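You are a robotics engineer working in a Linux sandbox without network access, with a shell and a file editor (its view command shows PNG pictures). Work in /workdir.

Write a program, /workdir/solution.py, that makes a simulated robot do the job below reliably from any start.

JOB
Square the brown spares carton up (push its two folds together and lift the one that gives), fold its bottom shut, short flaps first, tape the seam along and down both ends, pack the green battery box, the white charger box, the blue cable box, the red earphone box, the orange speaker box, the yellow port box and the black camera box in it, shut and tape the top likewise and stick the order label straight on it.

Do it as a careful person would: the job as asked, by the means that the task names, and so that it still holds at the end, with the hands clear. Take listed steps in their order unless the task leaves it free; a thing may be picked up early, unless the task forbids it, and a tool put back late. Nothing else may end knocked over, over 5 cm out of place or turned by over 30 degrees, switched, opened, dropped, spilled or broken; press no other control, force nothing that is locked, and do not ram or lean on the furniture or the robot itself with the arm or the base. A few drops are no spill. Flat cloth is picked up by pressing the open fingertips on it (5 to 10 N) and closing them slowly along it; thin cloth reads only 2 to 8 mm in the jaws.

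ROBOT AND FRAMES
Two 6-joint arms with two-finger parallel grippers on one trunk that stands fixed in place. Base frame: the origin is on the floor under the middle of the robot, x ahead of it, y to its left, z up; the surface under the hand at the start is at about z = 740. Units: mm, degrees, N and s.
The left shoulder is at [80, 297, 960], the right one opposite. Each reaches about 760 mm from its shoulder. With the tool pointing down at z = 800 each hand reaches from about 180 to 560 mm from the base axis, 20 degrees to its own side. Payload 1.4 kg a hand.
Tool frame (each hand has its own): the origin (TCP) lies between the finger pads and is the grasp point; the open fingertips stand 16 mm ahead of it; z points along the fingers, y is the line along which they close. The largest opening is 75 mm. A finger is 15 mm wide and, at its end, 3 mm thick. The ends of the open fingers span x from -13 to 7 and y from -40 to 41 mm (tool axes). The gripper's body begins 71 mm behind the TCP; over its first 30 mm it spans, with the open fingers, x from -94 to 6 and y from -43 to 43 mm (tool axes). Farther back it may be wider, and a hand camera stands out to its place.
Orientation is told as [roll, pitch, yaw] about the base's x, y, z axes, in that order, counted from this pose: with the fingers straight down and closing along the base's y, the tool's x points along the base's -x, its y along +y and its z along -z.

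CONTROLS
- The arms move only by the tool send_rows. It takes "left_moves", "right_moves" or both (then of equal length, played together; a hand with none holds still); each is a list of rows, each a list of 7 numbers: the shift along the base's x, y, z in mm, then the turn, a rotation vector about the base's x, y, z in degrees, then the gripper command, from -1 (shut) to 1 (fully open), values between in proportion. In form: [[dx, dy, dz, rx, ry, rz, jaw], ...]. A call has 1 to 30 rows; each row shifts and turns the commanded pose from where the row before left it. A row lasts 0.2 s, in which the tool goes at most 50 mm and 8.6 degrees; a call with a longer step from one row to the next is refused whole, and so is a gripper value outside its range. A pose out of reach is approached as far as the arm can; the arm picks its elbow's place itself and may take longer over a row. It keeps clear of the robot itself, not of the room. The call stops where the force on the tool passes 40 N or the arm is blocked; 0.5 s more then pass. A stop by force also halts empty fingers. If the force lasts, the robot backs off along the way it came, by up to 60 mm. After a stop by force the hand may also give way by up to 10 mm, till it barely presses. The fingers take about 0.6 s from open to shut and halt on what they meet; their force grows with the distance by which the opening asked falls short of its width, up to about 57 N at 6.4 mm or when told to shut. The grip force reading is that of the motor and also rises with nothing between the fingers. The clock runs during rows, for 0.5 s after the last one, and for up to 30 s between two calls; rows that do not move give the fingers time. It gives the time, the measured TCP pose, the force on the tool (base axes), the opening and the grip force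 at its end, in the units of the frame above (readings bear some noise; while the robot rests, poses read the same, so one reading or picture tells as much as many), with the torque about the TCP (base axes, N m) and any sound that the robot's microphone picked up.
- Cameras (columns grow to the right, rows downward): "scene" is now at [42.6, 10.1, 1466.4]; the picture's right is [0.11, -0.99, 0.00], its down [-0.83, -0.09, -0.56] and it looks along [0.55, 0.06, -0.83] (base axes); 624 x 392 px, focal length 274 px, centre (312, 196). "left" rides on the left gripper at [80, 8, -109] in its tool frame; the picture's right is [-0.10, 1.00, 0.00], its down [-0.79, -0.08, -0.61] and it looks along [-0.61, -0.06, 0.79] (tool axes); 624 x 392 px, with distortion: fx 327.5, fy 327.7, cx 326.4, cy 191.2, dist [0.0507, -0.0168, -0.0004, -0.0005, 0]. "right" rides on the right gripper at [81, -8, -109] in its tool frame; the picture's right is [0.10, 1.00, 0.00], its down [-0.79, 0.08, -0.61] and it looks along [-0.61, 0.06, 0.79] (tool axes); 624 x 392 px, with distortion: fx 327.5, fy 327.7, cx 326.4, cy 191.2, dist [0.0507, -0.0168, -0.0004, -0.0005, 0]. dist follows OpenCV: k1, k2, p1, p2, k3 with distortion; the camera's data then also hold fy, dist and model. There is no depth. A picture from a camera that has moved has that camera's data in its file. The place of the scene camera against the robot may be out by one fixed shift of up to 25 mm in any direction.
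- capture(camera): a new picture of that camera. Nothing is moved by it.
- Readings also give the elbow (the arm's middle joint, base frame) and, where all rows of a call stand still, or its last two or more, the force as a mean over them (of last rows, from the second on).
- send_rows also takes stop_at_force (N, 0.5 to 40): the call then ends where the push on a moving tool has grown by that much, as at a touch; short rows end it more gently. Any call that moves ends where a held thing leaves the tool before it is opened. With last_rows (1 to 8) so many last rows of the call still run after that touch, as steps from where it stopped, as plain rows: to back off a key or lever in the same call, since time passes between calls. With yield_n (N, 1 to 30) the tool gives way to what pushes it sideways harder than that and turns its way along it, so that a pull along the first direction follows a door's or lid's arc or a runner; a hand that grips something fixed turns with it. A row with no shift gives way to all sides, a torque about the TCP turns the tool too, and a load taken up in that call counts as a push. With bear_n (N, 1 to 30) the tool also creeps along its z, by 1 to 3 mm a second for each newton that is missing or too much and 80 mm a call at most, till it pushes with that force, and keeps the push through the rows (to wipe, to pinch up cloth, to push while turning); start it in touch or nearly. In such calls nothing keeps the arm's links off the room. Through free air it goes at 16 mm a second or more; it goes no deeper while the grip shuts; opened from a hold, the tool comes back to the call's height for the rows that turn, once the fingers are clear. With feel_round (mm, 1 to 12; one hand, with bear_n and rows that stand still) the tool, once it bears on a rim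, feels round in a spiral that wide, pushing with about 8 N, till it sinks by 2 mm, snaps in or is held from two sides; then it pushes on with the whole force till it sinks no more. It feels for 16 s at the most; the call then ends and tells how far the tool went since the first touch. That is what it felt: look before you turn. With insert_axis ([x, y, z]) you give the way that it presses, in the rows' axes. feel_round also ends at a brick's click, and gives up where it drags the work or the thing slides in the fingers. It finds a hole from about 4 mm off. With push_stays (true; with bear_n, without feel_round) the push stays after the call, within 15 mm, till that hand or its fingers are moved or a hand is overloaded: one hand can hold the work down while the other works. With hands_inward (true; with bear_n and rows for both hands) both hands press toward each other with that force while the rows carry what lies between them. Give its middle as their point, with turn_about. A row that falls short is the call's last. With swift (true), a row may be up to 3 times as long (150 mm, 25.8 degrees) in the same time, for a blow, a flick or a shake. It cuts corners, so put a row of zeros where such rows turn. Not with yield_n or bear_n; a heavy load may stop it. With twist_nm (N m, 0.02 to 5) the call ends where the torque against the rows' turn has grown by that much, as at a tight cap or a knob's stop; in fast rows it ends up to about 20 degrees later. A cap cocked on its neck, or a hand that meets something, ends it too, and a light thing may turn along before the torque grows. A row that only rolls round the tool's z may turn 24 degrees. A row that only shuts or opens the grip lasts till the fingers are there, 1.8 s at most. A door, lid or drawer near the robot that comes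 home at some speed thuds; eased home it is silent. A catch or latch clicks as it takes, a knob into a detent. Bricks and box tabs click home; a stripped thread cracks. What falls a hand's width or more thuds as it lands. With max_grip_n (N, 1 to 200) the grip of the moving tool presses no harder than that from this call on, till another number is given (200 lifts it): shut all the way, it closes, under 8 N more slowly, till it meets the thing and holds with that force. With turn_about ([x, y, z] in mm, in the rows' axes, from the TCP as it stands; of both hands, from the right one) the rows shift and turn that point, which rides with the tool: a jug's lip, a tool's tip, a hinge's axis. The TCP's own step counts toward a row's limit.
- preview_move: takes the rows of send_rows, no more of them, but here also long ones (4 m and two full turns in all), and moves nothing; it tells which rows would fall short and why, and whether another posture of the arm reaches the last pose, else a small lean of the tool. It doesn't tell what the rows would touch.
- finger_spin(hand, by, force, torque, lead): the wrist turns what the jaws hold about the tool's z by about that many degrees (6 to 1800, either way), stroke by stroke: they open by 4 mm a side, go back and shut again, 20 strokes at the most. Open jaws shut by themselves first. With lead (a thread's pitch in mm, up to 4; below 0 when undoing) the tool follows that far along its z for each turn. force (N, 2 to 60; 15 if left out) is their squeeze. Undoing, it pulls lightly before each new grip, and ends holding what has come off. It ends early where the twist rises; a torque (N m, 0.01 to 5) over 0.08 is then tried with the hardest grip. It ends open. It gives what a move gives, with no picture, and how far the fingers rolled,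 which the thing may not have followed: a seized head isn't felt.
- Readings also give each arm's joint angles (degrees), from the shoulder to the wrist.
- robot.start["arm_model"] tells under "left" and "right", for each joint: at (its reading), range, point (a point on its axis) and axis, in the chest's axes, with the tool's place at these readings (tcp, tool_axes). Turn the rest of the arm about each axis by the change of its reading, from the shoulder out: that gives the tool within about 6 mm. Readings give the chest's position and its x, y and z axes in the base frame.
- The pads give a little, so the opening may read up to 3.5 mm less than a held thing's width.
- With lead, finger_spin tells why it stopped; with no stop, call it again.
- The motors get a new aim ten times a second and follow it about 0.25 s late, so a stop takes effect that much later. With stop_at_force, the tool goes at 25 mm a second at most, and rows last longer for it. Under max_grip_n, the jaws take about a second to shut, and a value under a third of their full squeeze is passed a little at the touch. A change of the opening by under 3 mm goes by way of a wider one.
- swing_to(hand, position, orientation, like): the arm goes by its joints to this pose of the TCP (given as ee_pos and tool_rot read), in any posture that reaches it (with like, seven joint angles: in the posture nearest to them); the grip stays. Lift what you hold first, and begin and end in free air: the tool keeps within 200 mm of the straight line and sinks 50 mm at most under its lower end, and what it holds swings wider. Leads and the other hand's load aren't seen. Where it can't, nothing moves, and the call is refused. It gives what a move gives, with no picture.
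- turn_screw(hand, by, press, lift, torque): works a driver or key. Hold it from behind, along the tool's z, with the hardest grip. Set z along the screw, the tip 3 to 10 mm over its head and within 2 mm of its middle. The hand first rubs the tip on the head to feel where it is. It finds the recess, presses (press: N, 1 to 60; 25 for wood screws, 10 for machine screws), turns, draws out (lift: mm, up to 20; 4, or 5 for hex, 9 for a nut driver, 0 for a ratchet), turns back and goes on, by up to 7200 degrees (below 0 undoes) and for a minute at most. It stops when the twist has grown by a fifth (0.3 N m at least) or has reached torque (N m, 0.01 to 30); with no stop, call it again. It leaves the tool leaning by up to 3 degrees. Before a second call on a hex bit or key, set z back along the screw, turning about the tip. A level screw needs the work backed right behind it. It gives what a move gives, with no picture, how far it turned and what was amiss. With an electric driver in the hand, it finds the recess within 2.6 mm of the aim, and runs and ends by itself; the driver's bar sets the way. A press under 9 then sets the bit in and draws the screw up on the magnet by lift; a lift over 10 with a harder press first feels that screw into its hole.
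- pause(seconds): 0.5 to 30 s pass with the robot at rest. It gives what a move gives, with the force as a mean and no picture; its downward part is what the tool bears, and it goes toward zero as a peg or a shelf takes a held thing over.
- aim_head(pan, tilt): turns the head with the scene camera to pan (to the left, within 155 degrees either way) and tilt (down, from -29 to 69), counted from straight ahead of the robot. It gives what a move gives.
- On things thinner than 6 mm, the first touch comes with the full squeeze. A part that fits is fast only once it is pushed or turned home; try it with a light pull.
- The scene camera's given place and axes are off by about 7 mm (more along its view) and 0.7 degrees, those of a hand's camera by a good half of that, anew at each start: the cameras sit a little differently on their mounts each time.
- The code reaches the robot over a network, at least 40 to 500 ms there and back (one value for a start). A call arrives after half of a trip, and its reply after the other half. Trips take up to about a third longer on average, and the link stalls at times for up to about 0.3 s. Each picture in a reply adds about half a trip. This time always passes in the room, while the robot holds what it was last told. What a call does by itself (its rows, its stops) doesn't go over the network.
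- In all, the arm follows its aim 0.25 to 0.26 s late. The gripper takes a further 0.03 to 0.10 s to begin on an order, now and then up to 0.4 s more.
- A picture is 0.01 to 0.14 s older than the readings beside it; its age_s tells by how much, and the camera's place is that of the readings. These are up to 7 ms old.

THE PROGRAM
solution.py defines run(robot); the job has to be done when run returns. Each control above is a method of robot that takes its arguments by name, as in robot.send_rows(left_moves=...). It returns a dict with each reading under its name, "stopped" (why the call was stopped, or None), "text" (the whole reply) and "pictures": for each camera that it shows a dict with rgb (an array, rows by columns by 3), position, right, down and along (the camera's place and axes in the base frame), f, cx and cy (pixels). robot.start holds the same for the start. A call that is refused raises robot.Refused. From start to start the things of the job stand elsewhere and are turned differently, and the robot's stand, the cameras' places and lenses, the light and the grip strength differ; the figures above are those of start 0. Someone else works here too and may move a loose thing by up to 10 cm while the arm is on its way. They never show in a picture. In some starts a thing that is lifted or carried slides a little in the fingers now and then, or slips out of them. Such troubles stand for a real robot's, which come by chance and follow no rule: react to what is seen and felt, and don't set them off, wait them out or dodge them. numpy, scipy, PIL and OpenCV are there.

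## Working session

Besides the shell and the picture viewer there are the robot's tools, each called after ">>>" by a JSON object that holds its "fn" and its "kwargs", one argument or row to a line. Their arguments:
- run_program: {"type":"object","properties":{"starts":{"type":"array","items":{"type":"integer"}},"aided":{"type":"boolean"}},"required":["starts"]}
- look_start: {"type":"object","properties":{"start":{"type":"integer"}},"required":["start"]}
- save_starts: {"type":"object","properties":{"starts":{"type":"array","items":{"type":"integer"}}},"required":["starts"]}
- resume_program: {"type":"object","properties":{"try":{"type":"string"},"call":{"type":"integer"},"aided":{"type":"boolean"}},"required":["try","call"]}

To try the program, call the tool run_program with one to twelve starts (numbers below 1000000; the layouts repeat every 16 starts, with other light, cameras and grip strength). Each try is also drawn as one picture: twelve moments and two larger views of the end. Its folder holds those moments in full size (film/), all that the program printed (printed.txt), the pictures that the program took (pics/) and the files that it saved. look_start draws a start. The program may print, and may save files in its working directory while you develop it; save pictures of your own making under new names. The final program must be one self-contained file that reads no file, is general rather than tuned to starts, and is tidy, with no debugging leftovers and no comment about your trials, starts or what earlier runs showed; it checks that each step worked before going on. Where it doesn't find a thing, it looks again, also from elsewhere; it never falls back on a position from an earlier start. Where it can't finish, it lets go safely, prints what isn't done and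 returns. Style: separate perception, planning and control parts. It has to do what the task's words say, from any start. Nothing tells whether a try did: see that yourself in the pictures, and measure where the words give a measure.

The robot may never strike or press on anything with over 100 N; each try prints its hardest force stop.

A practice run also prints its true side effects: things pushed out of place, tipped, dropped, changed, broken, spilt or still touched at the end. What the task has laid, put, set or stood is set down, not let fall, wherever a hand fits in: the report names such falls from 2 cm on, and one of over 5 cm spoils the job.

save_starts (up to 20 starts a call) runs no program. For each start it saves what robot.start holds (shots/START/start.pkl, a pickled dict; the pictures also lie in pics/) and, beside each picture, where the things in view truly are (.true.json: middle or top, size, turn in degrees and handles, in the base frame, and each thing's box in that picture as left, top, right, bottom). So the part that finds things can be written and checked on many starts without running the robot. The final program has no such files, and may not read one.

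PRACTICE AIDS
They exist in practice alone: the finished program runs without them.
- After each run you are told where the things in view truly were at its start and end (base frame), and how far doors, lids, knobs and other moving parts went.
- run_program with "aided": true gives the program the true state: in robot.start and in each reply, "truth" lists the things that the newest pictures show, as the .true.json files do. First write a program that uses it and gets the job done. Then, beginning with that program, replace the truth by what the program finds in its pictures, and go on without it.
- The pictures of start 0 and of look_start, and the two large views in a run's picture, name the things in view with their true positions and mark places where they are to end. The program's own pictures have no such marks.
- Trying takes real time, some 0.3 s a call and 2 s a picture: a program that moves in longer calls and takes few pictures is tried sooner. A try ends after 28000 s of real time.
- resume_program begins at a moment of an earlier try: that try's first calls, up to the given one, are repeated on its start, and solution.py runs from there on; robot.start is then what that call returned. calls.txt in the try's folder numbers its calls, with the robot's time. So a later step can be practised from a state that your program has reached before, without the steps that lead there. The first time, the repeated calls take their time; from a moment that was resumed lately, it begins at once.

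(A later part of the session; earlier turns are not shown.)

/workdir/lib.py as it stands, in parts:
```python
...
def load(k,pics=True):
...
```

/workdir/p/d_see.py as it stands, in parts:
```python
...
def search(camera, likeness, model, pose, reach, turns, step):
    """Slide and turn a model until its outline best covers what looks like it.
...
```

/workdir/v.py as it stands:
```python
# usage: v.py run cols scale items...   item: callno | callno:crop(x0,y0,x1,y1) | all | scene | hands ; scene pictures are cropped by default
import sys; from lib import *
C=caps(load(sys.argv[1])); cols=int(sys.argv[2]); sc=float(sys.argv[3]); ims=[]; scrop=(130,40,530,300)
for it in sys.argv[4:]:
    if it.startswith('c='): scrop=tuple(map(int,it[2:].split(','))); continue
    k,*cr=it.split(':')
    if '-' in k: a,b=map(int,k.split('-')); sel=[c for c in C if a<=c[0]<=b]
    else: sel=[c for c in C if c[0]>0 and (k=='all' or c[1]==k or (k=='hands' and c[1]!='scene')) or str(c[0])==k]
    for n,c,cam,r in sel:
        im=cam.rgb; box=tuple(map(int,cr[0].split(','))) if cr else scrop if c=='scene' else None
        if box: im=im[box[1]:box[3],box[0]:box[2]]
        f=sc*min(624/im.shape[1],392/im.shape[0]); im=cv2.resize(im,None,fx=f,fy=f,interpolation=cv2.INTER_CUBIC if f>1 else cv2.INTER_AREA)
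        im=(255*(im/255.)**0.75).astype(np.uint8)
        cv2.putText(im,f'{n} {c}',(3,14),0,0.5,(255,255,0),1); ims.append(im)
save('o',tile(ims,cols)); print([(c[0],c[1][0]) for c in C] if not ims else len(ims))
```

View /workdir/runs/040_start15/film.png

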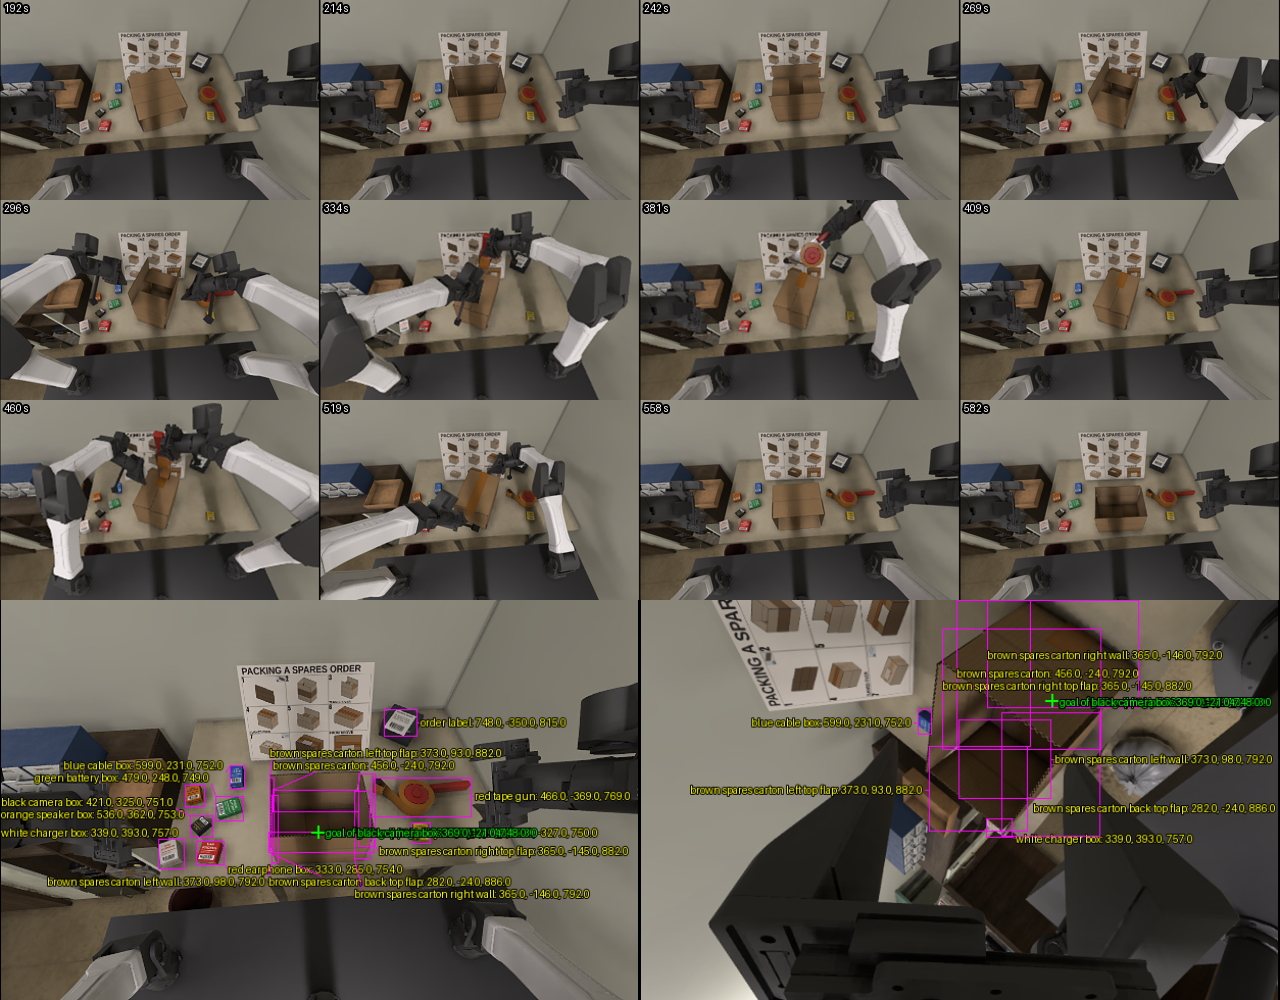

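```bash
cd /workdir; cat xs.py; cat mk.py
```

```text
Rig.ROWS=6
_take=Rig.take
def take(self,reply):
    _take(self,reply); self.robot.capture(camera='scene'); t=true_carton(D['T'])
    if t: say('   snap %s h%d Z%s a%d %s'%(fmt(t.pose.p+D['gauge']),t.lid.yaw,fmt(t.pose.R[:,2]*57),t.corner,t.named),*[fmt(t.pose.inv()(a.pose(TIP)-D['gauge'])) for a in self.arms.values()])
    return reply
Rig.take=take
# mk.py final | mk.py [last=N] [from=RUN:STEP] [snap=tag:cam+cam,...] [extra=file] [skip=a,b]
import sys,glob,re,pickle,os
from lib import load
A=dict(a.split('=',1) if '=' in a else (a,1) for a in sys.argv[1:])
s=''.join(open(f).read() for f in sorted(glob.glob('/workdir/p/[a-z]_*.py')))
if 'final' in A:
    s=''.join(l for l in s.splitlines(True) if not re.search(r'(?<![\w.])trace\(',l))
else:
    first=0
    if 'from' in A:
        run,first=A['from'].split(':'); first=int(first)
        n,kw=[(n,kw) for n,fn,kw,r in load(run,False) if fn=='state' and kw['step']==first][0]
        s+='\nN0=%d\nSTATE=%r\n'%(n,pickle.dumps(kw)); print('resume at call',n)
    snap={k:v.split('+') for k,v in (e.split(':') for e in A['snap'].split(','))} if 'snap' in A else {}
    s+='\nFIRST=%d;LAST=%s;SNAP=%r;SKIP=(%s);LIMIT=%s\n'%(first,A.get('last',99),snap,A.get('skip','-1')+',',A.get('limit',3600))+open('/workdir/dev.py').read()
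    if 'extra' in A: s+=open(A['extra']).read()
compile(s,'solution.py','exec'); open('/workdir/solution.py','w').write(s); os.system('date')
```

```bash
cd /workdir && cat dev.py && cat lib.py | head -40
```

```text
# ---------------------------------------------------------------- dev only
import pickle, traceback, signal, time, os
np.set_printoptions(precision=1,suppress=True,linewidth=200)
class Watchdog(BaseException): pass
class Enough(BaseException): pass
D={'t0':time.time(),'gauge':np.zeros(3),'T':{},'n':globals().get('N0',0),'job':None,'f':None,'out':None,'time':0}
def _dog():
    def bite(*a): raise Watchdog('cpu')
    try: signal.signal(signal.SIGPROF,bite); signal.setitimer(signal.ITIMER_PROF,90,5)
    except ValueError: pass
    if time.time()-D['t0']>LIMIT: raise Watchdog('real time')
def freeze(o):
    if isinstance(o,dict): return {k:freeze(v) for k,v in o.items() if k not in('robot','planner')}
    if isinstance(o,(list,tuple)): return type(o)(freeze(v) for v in o)
    if type(o).__name__ in globals() and hasattr(o,'__dict__'): return {'__c':type(o).__name__,'__d':freeze(o.__dict__)}
    return o
def thaw(o):
    if isinstance(o,dict):
        if '__c' in o: x=object.__new__(globals()[o['__c']]); x.__dict__.update(thaw(o['__d'])); return x
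        return {k:thaw(v) for k,v in o.items()}
    if isinstance(o,(list,tuple)): return type(o)(thaw(v) for v in o)
    return o
def revive(state,robot):
    job=thaw(state); job.rig.robot=robot; job.arms=job.rig.arms; job.planner=Planner(job.world,job.arms); return job
def _put(name,kw,r):
    if D['f']: pickle.dump((D['n'],name,kw,r),D['f']); D['f'].flush()
KNOWN=('time_s','left_','right_','chest','head pan','left joints','right joints','stops so far')
class Logged:
    def __init__(s,robot): s._r=robot; s.start=robot.start; s.Refused=robot.Refused; s._log('start',{},robot.start)
    def _log(s,name,kw,r):
        d=dict(r); d['pictures']={c:dict(p,rgb=cv2.imencode('.png',p['rgb'])[1]) for c,p in r.get('pictures',{}).items()}; _put(name,kw,d)
        D['time']=r.get('time_s',D['time'])
        if name not in('capture','start'):
            D['T']={}; extra=[l for l in r['text'].split('\n') if not l.startswith(KNOWN)]
            if extra: say('!!',' | '.join(extra)[:260],loud=any('heard: rip' not in e and 'heard: snap' not in e for e in extra))
        else:
            for t in r.get('truth') or []: D['T'][t['name'].replace('brown spares ','')]=t
    def __getattr__(s,name):
        fn=getattr(s._r,name)
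        def call(**kw):
            D['n']+=1; _dog(); r=fn(**kw); s._log(name,kw,r); return r
        return call
def say(*a,loud=False):
    line='#%d %ds '%(D['n'],D['time'])+' '.join(a)
    if D['out']: D['out'].write(line+'\n'); D['out'].flush()
    if loud or not D['out']: print(line)
def true_carton(T):
    P=[];N=[]
    for n,t in T.items():
        w=n.split()
        if w[0]!='carton' or n in('carton inside','carton leaflet'): continue
        if len(w)==1: N.append(('front',0)); P.append(t['centre'])
        elif w[2]=='wall': N.append((w[1],0)); P.append(t['centre'])
        else: N.append((w[1],(1 if w[2]=='top' else -1)*(50.5 if w[1] in('front','back') else 47))); P.append(t['pivot'])
    if len(P)<3: return None
    a=np.mean([180-T[n]['now'] if 'back' in n else T[n]['now'] for n in ('carton back wall','carton left wall','carton right wall') if n in T] or [90])
    e=vec(-cos(a),sin(a),0); m=vec(sin(a),cos(a),0)
    W={'front':-85*e-[0,1.75,0],'back':85*e+[0,1.75,0],'left':[120,0,0]+1.75*m,'right':[-120,0,0]-1.75*m}
    M=np.array([W[w]+[0,0,z] for w,z in N]); P=np.array(P,float)
    R=Rotation.align_vectors(P-P.mean(0),M-M.mean(0))[0].as_matrix()
    c=Carton(Pose(P.mean(0)-R@M.mean(0),R),a)
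    c.named=' '.join(''.join(w[0] for w in n.split()[1:3])+'%.0f'%t['now'] for n,t in sorted(T.items(),key=lambda e:e[0].split()[::-1]) if n.endswith('flap') and abs(t['now'])>2.5)
    return c
def _err(P,name,per,dy):
    t=[t for n,t in D['T'].items() if n.startswith(name[0]) and n.endswith(name[1])]
    return '(e%d,%d,%d/%d)'%(*np.round(P.p-D['gauge']-t[0]['centre']),round(wrap(P.yaw-t[0]['yaw']-dy,per)))+('TILT%d'%t[0]['tilt'] if t[0].get('tilt',0)>4 else '') if t else '(?)'
def fmt(o,tag=''):
    if isinstance(o,str):
        if o in HANDS and tag not in('choose','route','slide') and D['job']: a=D['job'].arms[o]; return '%s(miss%s F%s w%.1f)'%(o[0].upper(),fmt(a.miss),a.push(),a.width)
        return o
    if isinstance(o,Box): return o.name[:3]+'%d,%d'%tuple(o.pose.p[:2])+_err(o.pose,(o.name,' box'),180,90)
    if isinstance(o,Carton):
        t=true_carton(D['T']); s='%s h%d Z%s a%d f%s'%(fmt(o.pose.p),o.lid.yaw,fmt(o.pose.R[:,2]),o.corner,fmt(o.flaps[o.upper]))
        return s+(' TRUE e%s r%s a%d %s'%(fmt(o.pose.p-D['gauge']-t.pose.p),fmt(to_rotvec(o.pose.R@t.pose.R.T)),t.corner,t.named) if t else '')
    if isinstance(o,Pose): return '%s/%d'%(fmt(o.p),o.yaw)+(_err(o,('red','gun'),360,0) if tag=='gun' else _err(o,('order','label'),180,90) if tag=='label' else '')
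    if isinstance(o,Calibration):
        g,tb,_,E=o.unpack(o.x); t=true_carton(D['T'])
        if t: D['gauge']=(Carton.lying(g,2.2).pose.p-t.pose.p)*[1,1,0]
        return 'gauge%s table%s '%(fmt(D['gauge']),fmt(tb.p))+' '.join('%s%s'%(E[h].offset,fmt(E[h].shift)) for h in HANDS)
    if isinstance(o,np.ndarray): return '['+','.join('%d'%round(v) for v in o.ravel())+']'
    if isinstance(o,(list,tuple)): return '('+' '.join(fmt(v,tag) for v in o)+')'
    if isinstance(o,(float,np.floating)): return '%.2f'%o if abs(o)<2 else '%.0f'%o
    return str(o)
def trace(tag,*a):
    if tag=='step':
        job,i,name=a; D['job']=job
        if i<FIRST or i in SKIP: return True
        _put('state',{'step':i,'job':freeze(job),'gauge':D['gauge']},{})
        if i>LAST: raise Enough()
        say('== %d'%i,name,'(real %d cpu %d)'%(time.time()-D['t0'],time.process_time())); return False
    if tag=='stroke':
        lid=a[0]; A=D['job'].arms
        say(tag,a[1],*['%s%s F%s'%(h[0],fmt(lid.inv()(A[h].pose(A[h].aim.at))),lid.R.T@A[h].push()) for h in HANDS[::-1]]); tag=a[1]
    else: say(tag,*[fmt(o,tag) for o in a],loud=tag in('failed',))
    if tag in SNAP and D['job']:
        for c in SNAP[tag]: D['job'].look(c)
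        t=true_carton(D['T'])
        if t: say('   snap %s h%d Z%s a%d %s'%(fmt(t.pose.p+D['gauge']),t.lid.yaw,fmt(t.pose.R[:,2]*57),t.corner,t.named))
_look=Worker.look
def look(self,name):
    c=_look(self,name); _put('camera',{'name':name,'pose':freeze(c.pose),'tint':c.tint,'free':cv2.imencode('.png',np.uint8(c.free))[1]},{}); return c
Worker.look=look
def run(robot):
    D['f']=open('log.pkl','wb'); D['out']=open('trace.txt','w'); D['t0']=time.time(); _dog(); robot=Logged(robot)
    if 'STATE' in globals(): S=pickle.loads(STATE); job=revive(S['job'],robot); D['gauge']=S['gauge']
    else: job=Job(robot)
    try: job.run()
    except Enough:
        if 'after' in globals(): after(job)
    except BaseException: say(traceback.format_exc()[-900:],loud=True)
    say('end real %d cpu %d'%(time.time()-D['t0'],time.process_time()),loud=True)
import pickle, glob, cv2, numpy as np
np.set_printoptions(precision=1,suppress=True,linewidth=200)
def rundir(k):
    k=str(k).split('_')
    return sorted(glob.glob(f'/workdir/runs/{int(k[0]):03d}_'+('start'+k[1] if len(k)>1 else '*')))[0]
def load(k,pics=True):
    out=[]
    with open(rundir(k)+'/log.pkl','rb') as f:
        while True:
            try: e=pickle.load(f)
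            except Exception: break
            if pics:
                for p in e[3].get('pictures',{}).values(): p['rgb']=cv2.imdecode(p['rgb'],1)
            out.append(e)
    return out
for _f in ('kin','cam'): exec(open(f'/workdir/src/{_f}.py').read())
def ortho(cam,z=740,x=(100,1000),y=(-750,600),res=1.0,grid=100):
    X,Y=np.meshgrid(np.arange(x[1],x[0],-res),np.arange(y[1],y[0],-res),indexing='ij')
    im=cam.sample(np.stack([X,Y,np.full_like(X,z)],-1)).copy()
    if grid:
        o=im.copy()
        for gx in range(int(np.ceil(x[0]/grid))*grid,int(x[1]),grid):
            r=int((x[1]-gx)/res); cv2.line(o,(0,r),(im.shape[1],r),(0,255,255),1); cv2.putText(im,str(gx),(2,r-2),0,0.4,(255,255,0),1)
        for gy in range(int(np.ceil(y[0]/grid))*grid,int(y[1]),grid):
            c=int((y[1]-gy)/res); cv2.line(o,(c,0),(c,im.shape[0]),(0,255,255),1); cv2.putText(im,str(gy),(c+2,12),0,0.4,(255,255,0),1)
        im=cv2.addWeighted(im,0.8,o,0.2,0)
    return im
def save(name,im): cv2.imwrite('/workdir/pics/'+name+'.png',np.ascontiguousarray(im[...,::-1]) if im.ndim==3 else im)
def tile(ims,cols):
    h=max(i.shape[0] for i in ims);w=max(i.shape[1] for i in ims);rows=(len(ims)+cols-1)//cols
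    M=np.zeros((rows*h,cols*w,3),np.uint8)
    for k,i in enumerate(ims):
        if i.ndim==2:i=np.dstack([i]*3)
        M[k//cols*h:k//cols*h+i.shape[0],k%cols*w:k%cols*w+i.shape[1]]=i
    return M
def shot(i): return pickle.load(open(f'/workdir/shots/{i}/start.pkl','rb'))
def shot_truth(i):
    import json; T={}
    for c in ['scene','left','right']:
        for t in json.load(open(f'/workdir/shots/{i}/pics/000_{c}.true.json'))['things']: T[t['name'].replace('brown spares ','')]=t
```

```bash
cd /workdir && cat > tr.py <<'EOF'
# tr.py RUN calls regex : truth at calls
import sys,re
from lib import *
calls=[int(c) for c in sys.argv[2].split(',')]
for n,fn,kw,r in load(sys.argv[1],False):
    if n in calls and r.get('truth'):
        print(n,kw.get('camera'),' | '.join('%s %s'%(t['name'].replace('brown spares carton','c'),('%.1f'%t['now']) if 'now' in t else '%s y%.0f t%.0f'%(np.round(t['centre']).astype(int),t.get('yaw',0),t.get('tilt',0))) for t in r['truth'] if re.search(sys.argv[3],t['name'])))
EOF
python3 tr.py 40 133,134,188,189 'bottom flap|tape'; python3 v.py 40 3 0.66 164,165,166,214,215,216
```

```text
133 None c left bottom flap 90.1 | c back bottom flap 90.3 | c front bottom flap 90.2 | red tape gun [ 466 -362  769] y91 t0
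134 scene c left bottom flap 90.1 | c back bottom flap 90.3 | c front bottom flap 90.2 | red tape gun [ 466 -362  769] y91 t0 | c right bottom flap 90.5
188 None c left bottom flap 90.0 | c front bottom flap 90.1 | c back bottom flap 90.3 | red tape gun [ 471 -367  769] y92 t0
189 scene c left bottom flap 90.0 | c front bottom flap 90.1 | c back bottom flap 90.3 | red tape gun [ 471 -367  769] y92 t0 | c right bottom flap 90.4Traceback (most recent call last):
  File "/workdir/v.py", line 15, in <module>
    save('o',tile(ims,cols)); print([(c[0],c[1][0]) for c in C] if not ims else len(ims))
             ~~~~^^^^^^^^^^
  File "/workdir/lib.py", line 30, in tile
    h=max(i.shape[0] for i in ims);w=max(i.shape[1] for i in ims);rows=(len(ims)+cols-1)//cols
ValueError: max() iterable argument is empty
```

View /workdir/pics/o.png

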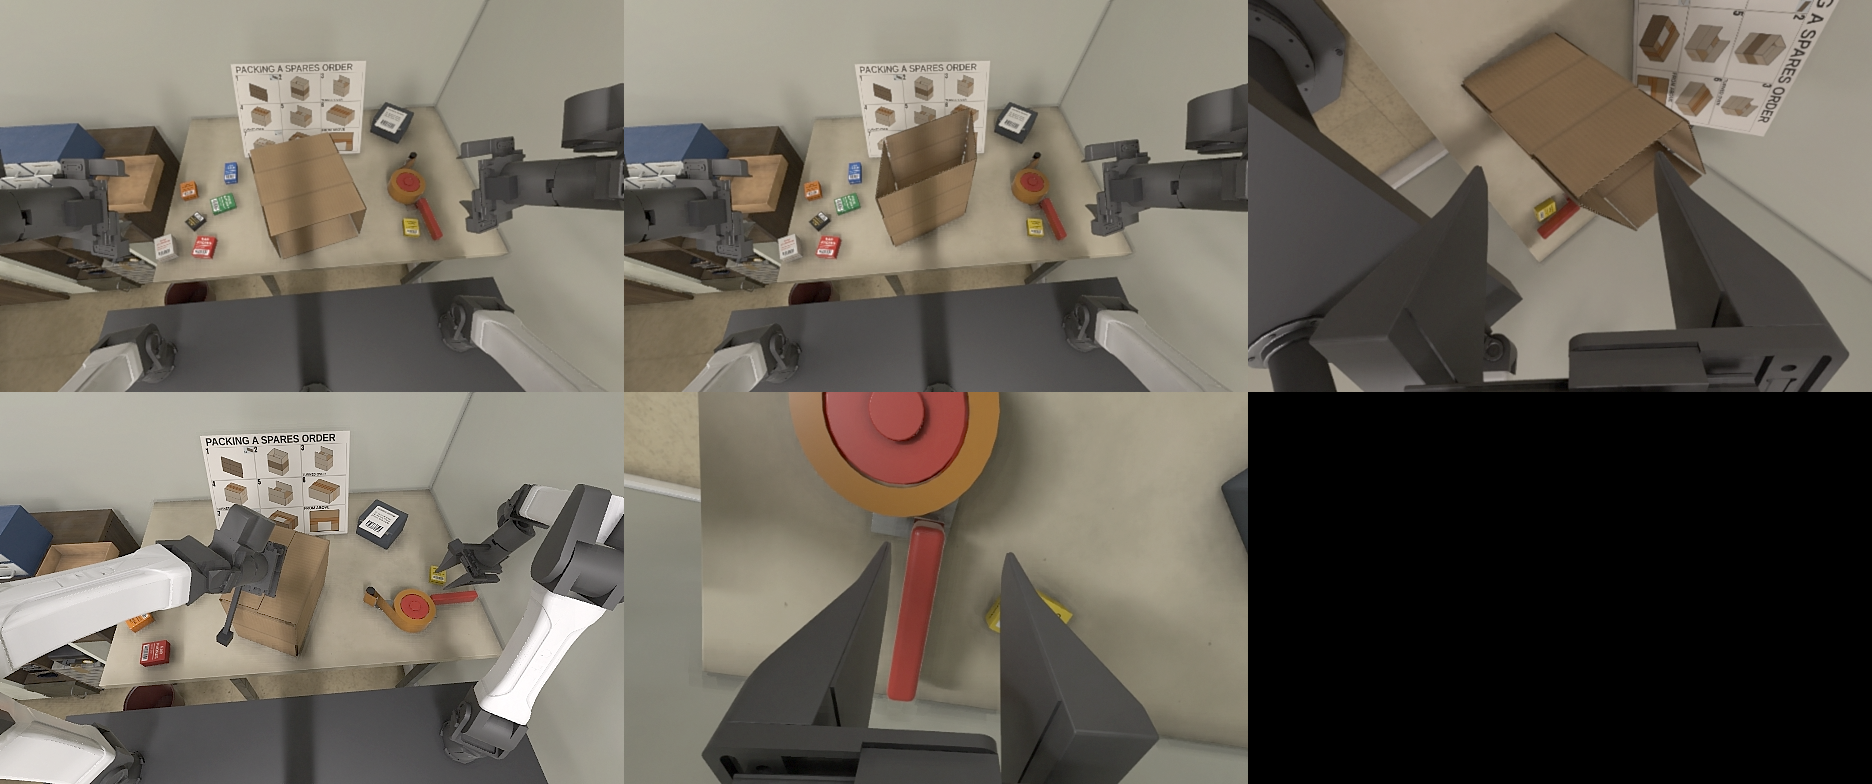

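```bash
cd /workdir && cat v.py; python3 v.py 40 3 0.66 165 166 167 215 216 217
```

```text
# usage: v.py run cols scale items...   item: callno | callno:crop(x0,y0,x1,y1) | all | scene | hands ; scene pictures are cropped by default
import sys; from lib import *
C=caps(load(sys.argv[1])); cols=int(sys.argv[2]); sc=float(sys.argv[3]); ims=[]; scrop=(130,40,530,300)
for it in sys.argv[4:]:
    if it.startswith('c='): scrop=tuple(map(int,it[2:].split(','))); continue
    k,*cr=it.split(':')
    if '-' in k: a,b=map(int,k.split('-')); sel=[c for c in C if a<=c[0]<=b]
    else: sel=[c for c in C if c[0]>0 and (k=='all' or c[1]==k or (k=='hands' and c[1]!='scene')) or str(c[0])==k]
    for n,c,cam,r in sel:
        im=cam.rgb; box=tuple(map(int,cr[0].split(','))) if cr else scrop if c=='scene' else None
        if box: im=im[box[1]:box[3],box[0]:box[2]]
        f=sc*min(624/im.shape[1],392/im.shape[0]); im=cv2.resize(im,None,fx=f,fy=f,interpolation=cv2.INTER_CUBIC if f>1 else cv2.INTER_AREA)
        im=(255*(im/255.)**0.75).astype(np.uint8)
        cv2.putText(im,f'{n} {c}',(3,14),0,0.5,(255,255,0),1); ims.append(im)
save('o',tile(ims,cols)); print([(c[0],c[1][0]) for c in C] if not ims else len(ims))
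6
```

View /workdir/pics/o.png

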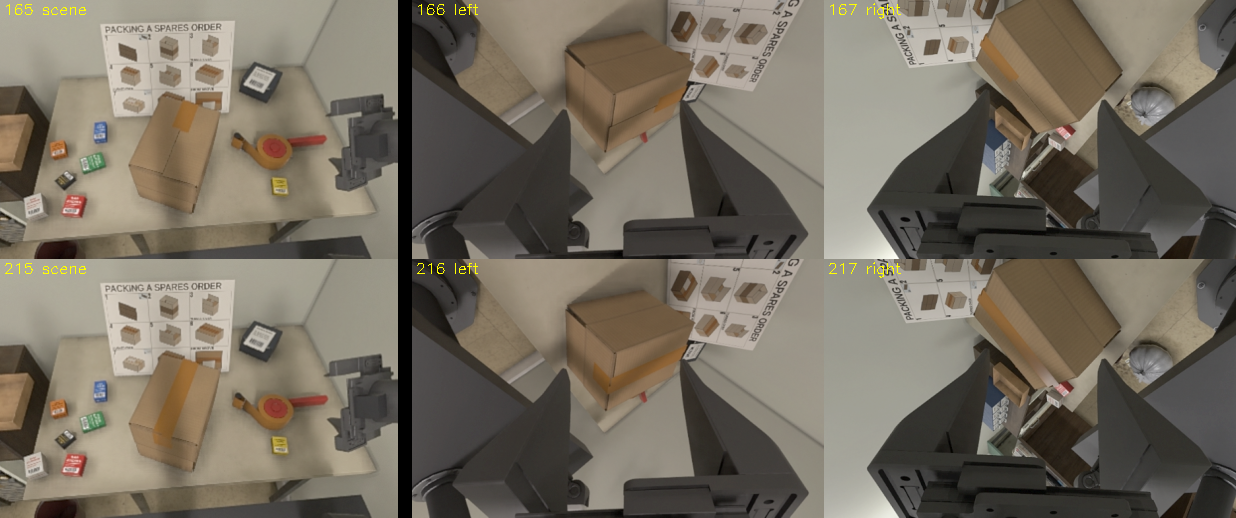

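```bash
cd /workdir && cat p/e_find.py
```

```text
# ======================================================================================================
# Perception: finding the things, and calibration
# ======================================================================================================

def settle(cameras, likeness, model, pose):
    """Refine where a thing lies on its level.  Returns the pose and how well its outline fits."""
    x, quality = fit(cameras, likeness, lambda x: model(pose.moved(*x)), (15, 15, 10))
    return pose.moved(*x), quality


def table_tint(camera):
    """The table's colour: the commonest pale one in front of the robot."""
    colours = camera.colours_at(grid((350, 700), (-480, 350), TABLE, 80))
    colours = colours[(np.abs(colours[:, 0] - colours[:, 1] - 0.15) < 0.2) & (colours[:, 2] > np.median(colours[:, 2]) - 0.4)]
    near = np.abs(colours[::20, None, :2] - colours[:, :2]).max(-1) < 0.025
    return np.median(colours[near[near.sum(1).argmax()]], axis=0)


def card_tint(cameras, ground):
    """What the table's colour must be for one camera, judged by its pictures of the flat carton."""
    patch = ground(grid((-100, 100), (-250, 80), 10))
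    return np.median(np.vstack([camera.colours_at(patch) for camera in cameras]), axis=0) - CARD_COLOUR


def flat_parts(ground):
    return Carton.lying(ground, Carton.FLAT).parts()


def find_flat_carton(camera):
    """The frame under the long wall on which the flat carton lies, or None."""
    score, ground = search(camera, like_card(camera), flat_parts, level(450, 0, TABLE), 280, range(-40, 41, 4), 6)
    ground, quality = settle([camera], like_card, flat_parts, ground)
    return ground if score > 0.5 and quality > 0.5 else None


def find_carton(cameras, guesses, reach):
    """The opened carton, which is looked for in the first picture and fitted to all of them; or None."""
    seen = like_card(cameras[0])

    def searched(guess):
        parts = [guess.pose.inv()(part) for part in guess.parts()]
        score, pose = search(cameras[0], seen, lambda pose: [pose(part) for part in parts], guess.pose, reach, range(-30, 31, 6), 6)
        return score, guess.at(pose)
    likely = sorted(map(searched, guesses), key=lambda found: -found[0])[:3]
    quality, carton = max((fit_carton(cameras, guess) for _, guess in likely), key=lambda found: found[0])
    trace("carton", len(cameras), likely[0][0], quality, carton)
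    return carton if quality > 0.35 else None


def fit_carton(cameras, carton):
    """Refine the carton's place, its corner and the flaps that stand up.  Returns how well it fits, and the carton."""
    standing = abs(carton.pose.R[2, 2]) > 0.5
    upper = carton.flaps[carton.upper]

    def varied(x):
        other = Carton(carton.pose.moved(*x[:3]), max(carton.corner + x[3], Carton.FLAT), carton.flaps)
        rise = Carton.WIDE / 2 * (sin(other.corner) - sin(carton.corner))
        return other.folded(*(upper + x[4:] * (upper < 60))) if standing else other.at(other.pose.shifted(UP * rise))
    x, quality = fit(cameras, like_card, lambda x: varied(x).parts(), (15, 15, 8, 10, 4, 4, 4, 4)[:8 if standing else 4], (14, 10, 7, 4, 3))
    return quality, varied(x)


def find_table(camera):
    def parts(table):
        return [World.top(table).corners]
    seen = filled(camera, like_table(camera), 60)
    _, table = search(camera, np.where(seen > 0.5, 1, 0.3).astype(np.float32), parts, level(600, -100, TABLE), 200, [0], 10)
    x, _ = fit([camera], like_table, lambda x: parts(table.moved(*x)), (30, 30, 1), (20, 12, 8, 4, 3))
    return table.moved(*x)


def find_board(camera, table):
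    """The foot of the leaflet's board.  Only what shows against the table tells it from the wall."""
    def parts(board):
        return [World.leaflet(board, 110).corners]
    paper = like_paper(camera) * camera.silhouette([World.top(table).corners])
    seen = np.maximum(paper, np.minimum(filled(camera, paper, 130), like_card(camera)))
    _, board = search(camera, seen, parts, table.moved(60, 0, 0), 160, range(-21, 22, 3), 6)
    x, _ = fit([camera], lambda _: seen, lambda x: parts(board.moved(*x)), (40, 15, 5), (24, 12, 6, 3))
    return board.moved(*x)


def find_gun(cameras, near, reach, turns):
    score, gun = max((search(camera, like_gun(camera), Gun.parts, near, reach, turns, 4) for camera in cameras), key=lambda found: found[0])
    gun, quality = settle(cameras, like_gun, Gun.parts, gun)
    trace("gun", len(cameras), score, quality, gun)
    return gun if score > 0.25 and quality > 0.4 else None


def find_label(camera, near, reach, turns):
    score, label = search(camera, like_paper(camera), Label.parts, near, reach, turns, 3)
    label, quality = settle([camera], like_paper, Label.parts, label)
    trace("label", score, quality, label)
    return label if score > 0.45 and quality > 0.4 else None


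def find_box(camera, box, reach):
    """A box that lies within reach of where it is thought to be.  Returns a score (1 at best) and the box in its place."""
    def parts(pose):
        return [box.at(pose).corners]
    seen, pose = like_box(camera, box.name), box.pose
    if reach > 40:
        pose = search(camera, seen, parts, pose, reach, range(0, 180, 30), 4)[1]
    score, pose = search(camera, seen, parts, Pose(pose.p, box.pose.R), 10 if reach > 40 else reach, range(-90, 90, 5), 1.5)
    x, _ = fit([camera], lambda _: seen, lambda x: parts(pose.moved(*x)), (3, 3, 4), (4, 3, 2))
    return score, box.at(pose.moved(*x))


def find_boxes(camera, world, names):
    """Those of the named boxes that show on the table."""
    known = [World.leaflet(world.board).corners, Label.feeder(world.feeder).corners, *Label.parts(world.feeder), *world.carton.parts(),
             *Gun.parts(world.gun), Gun.blocks(world.gun)[2].corners]
    camera = camera.without(known)
    camera.free *= camera.silhouette(World.tiles(world.table), 1)
    found = [find_box(camera, Box(name, world.table.shifted(UP * Box.SIZES[name][2] / 2)), 500) for name in names]
    trace("boxes", *found)
    return {box.name: box for score, box in found if score > 0.5}


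def tape_share(cameras, points):
    """How much of a line of points on the carton shows tape in the picture that has the most of it."""
    return max((sample(like_hue(camera, TAPE_HUE) * camera.free, camera.project(points[None])) > 0.4).mean() for camera in cameras)


def fingertip_pixels(cameras, expected):
    """Where the fingertips show in a hand's pictures: the tops of what stays dark in all of them."""
    bright = np.sort([camera.raw_colour[..., 2] for camera in cameras], axis=0)[-2:].mean(0)
    tips = []
    for u, v in expected.round().astype(int):
        patch = np.exp(cv2.resize(bright[v - 30:v + 40, u - 35:u + 35], None, fx=4, fy=4, interpolation=cv2.INTER_CUBIC))
        dark = patch < (np.percentile(patch, 2) + np.median(patch[:60])) / 2
        _, labels, stats, _ = cv2.connectedComponentsWithStats(dark.astype(np.uint8))
        finger = 1 + stats[1:, cv2.CC_STAT_AREA].argmax()
        top = stats[finger, cv2.CC_STAT_TOP]
        middle = np.nonzero(labels[top:top + 12] == finger)[1].mean() + 0.5
        tips.append((u - 35.5 + middle / 4, v - 30.5 + top / 4))
    return np.array(tips)


class Calibration:
    """Works out the errors of both arms and all cameras from pictures of the flat carton and the table.

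    shots holds for each hand its pictures, each with place(errors), which tells where it was taken from.
    """

    SPREAD = np.r_[30, 30, 3, 30, 30, 1, 10, 10, 12, 0.5, 0.5, 0.5, Errors.SPREAD, Errors.SPREAD]
    SLOTS = {"left": slice(12, 27), "right": slice(27, 42)}
    TIP_WEIGHT = 60

    def __init__(self, scene, shots, ground, table):
        self.cameras = [scene] + [shot for hand in HANDS for shot in shots[hand]]
        self.first = ground, table, scene.pose
        self.shots = shots
        self.tips = {hand: fingertip_pixels(shots[hand], shots[hand][0].fingertips(Errors())) for hand in HANDS}
        self.x = np.zeros(len(self.SPREAD))
        self.quality = self.solve()

    def unpack(self, x):
        """The flat carton's frame, the table's, the scene camera's, and the errors of each arm."""
        ground, table, scene = self.first
        return (ground.moved(*x[:3]), table.moved(*x[3:6]), scene @ Pose(x[6:9], from_rotvec(x[9:12])),
                {hand: Errors(x[slot]) for hand, slot in self.SLOTS.items()})

    def layout(self, x):
        ground, table, scene, errors = self.unpack(x)
        carton = Carton.lying(ground, Carton.FLAT)
        places = [scene] + [shot.place(errors[hand]) for hand in HANDS for shot in self.shots[hand]]
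        return {"carton": carton.parts(), "creases": carton.creases(), "table": [World.top(table).corners]}, places, errors

    def solve(self):
        maps = [like_card(camera) for camera in self.cameras]
        for reach in (50, 35, 22, 14, 8, 5, 4):
            models, places, _ = self.layout(self.x)
            outlines = []
            for index, camera in enumerate(self.cameras):
                camera.pose = places[index]
                outlines.append((index, "carton", Outline(camera, maps[index], models["carton"], reach if index else 4)))
                if index == 0:
                    outlines.append((index, "table", Outline(camera, like_table(camera), models["table"], min(reach, 6))))
                elif reach < 10:
                    outlines.append((index, "creases", Creases(camera, maps[index], models["creases"], reach)))
            self.x = refine(partial(self.misses, outlines), self.x, self.SPREAD, max(reach / 5, 1.5))
        return (np.abs(self.misses(outlines, self.x)) < 2).mean()

    def misses(self, outlines, x):
        models, places, errors = self.layout(x)
        corners = {name: np.vstack(parts) for name, parts in models.items()}
        tips = [(self.shots[hand][0].fingertips(errors[hand]) - self.tips[hand]).ravel() / 2 for hand in HANDS]
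        return np.concatenate([outline.misses(corners[name], places[index]) for index, name, outline in outlines] + tips * self.TIP_WEIGHT)


class HandShot(Camera):
    """A picture from a hand's camera, with the posture in which it was taken."""

    def __init__(self, picture, hand, mount, lead, jaw):
        super().__init__(picture)
        self.hand, self.mount, self.jaw = hand, mount, jaw
        tool = self.pose @ mount.inv()
        motors = Kinematics(hand).inverse(tool)
        if motors is None:
            raise Failed(f"the {hand} arm is stretched too far to tell its posture")
        self.joints = motors - slack(motors, lead)
        self.free = 1 - self.silhouette([tool(finger_corners(jaw, side)) for side in (-1, 1)], 18)
        self.free[315:] = 0

    def place(self, errors):
        return Kinematics(self.hand, errors).forward(self.joints) @ self.mount @ errors.slip

    def fingertips(self, errors):
        return self.project(np.array([(5, side * (self.jaw / 2 + 2.4), 16) for side in (-1, 1)]), self.mount @ errors.slip)
```

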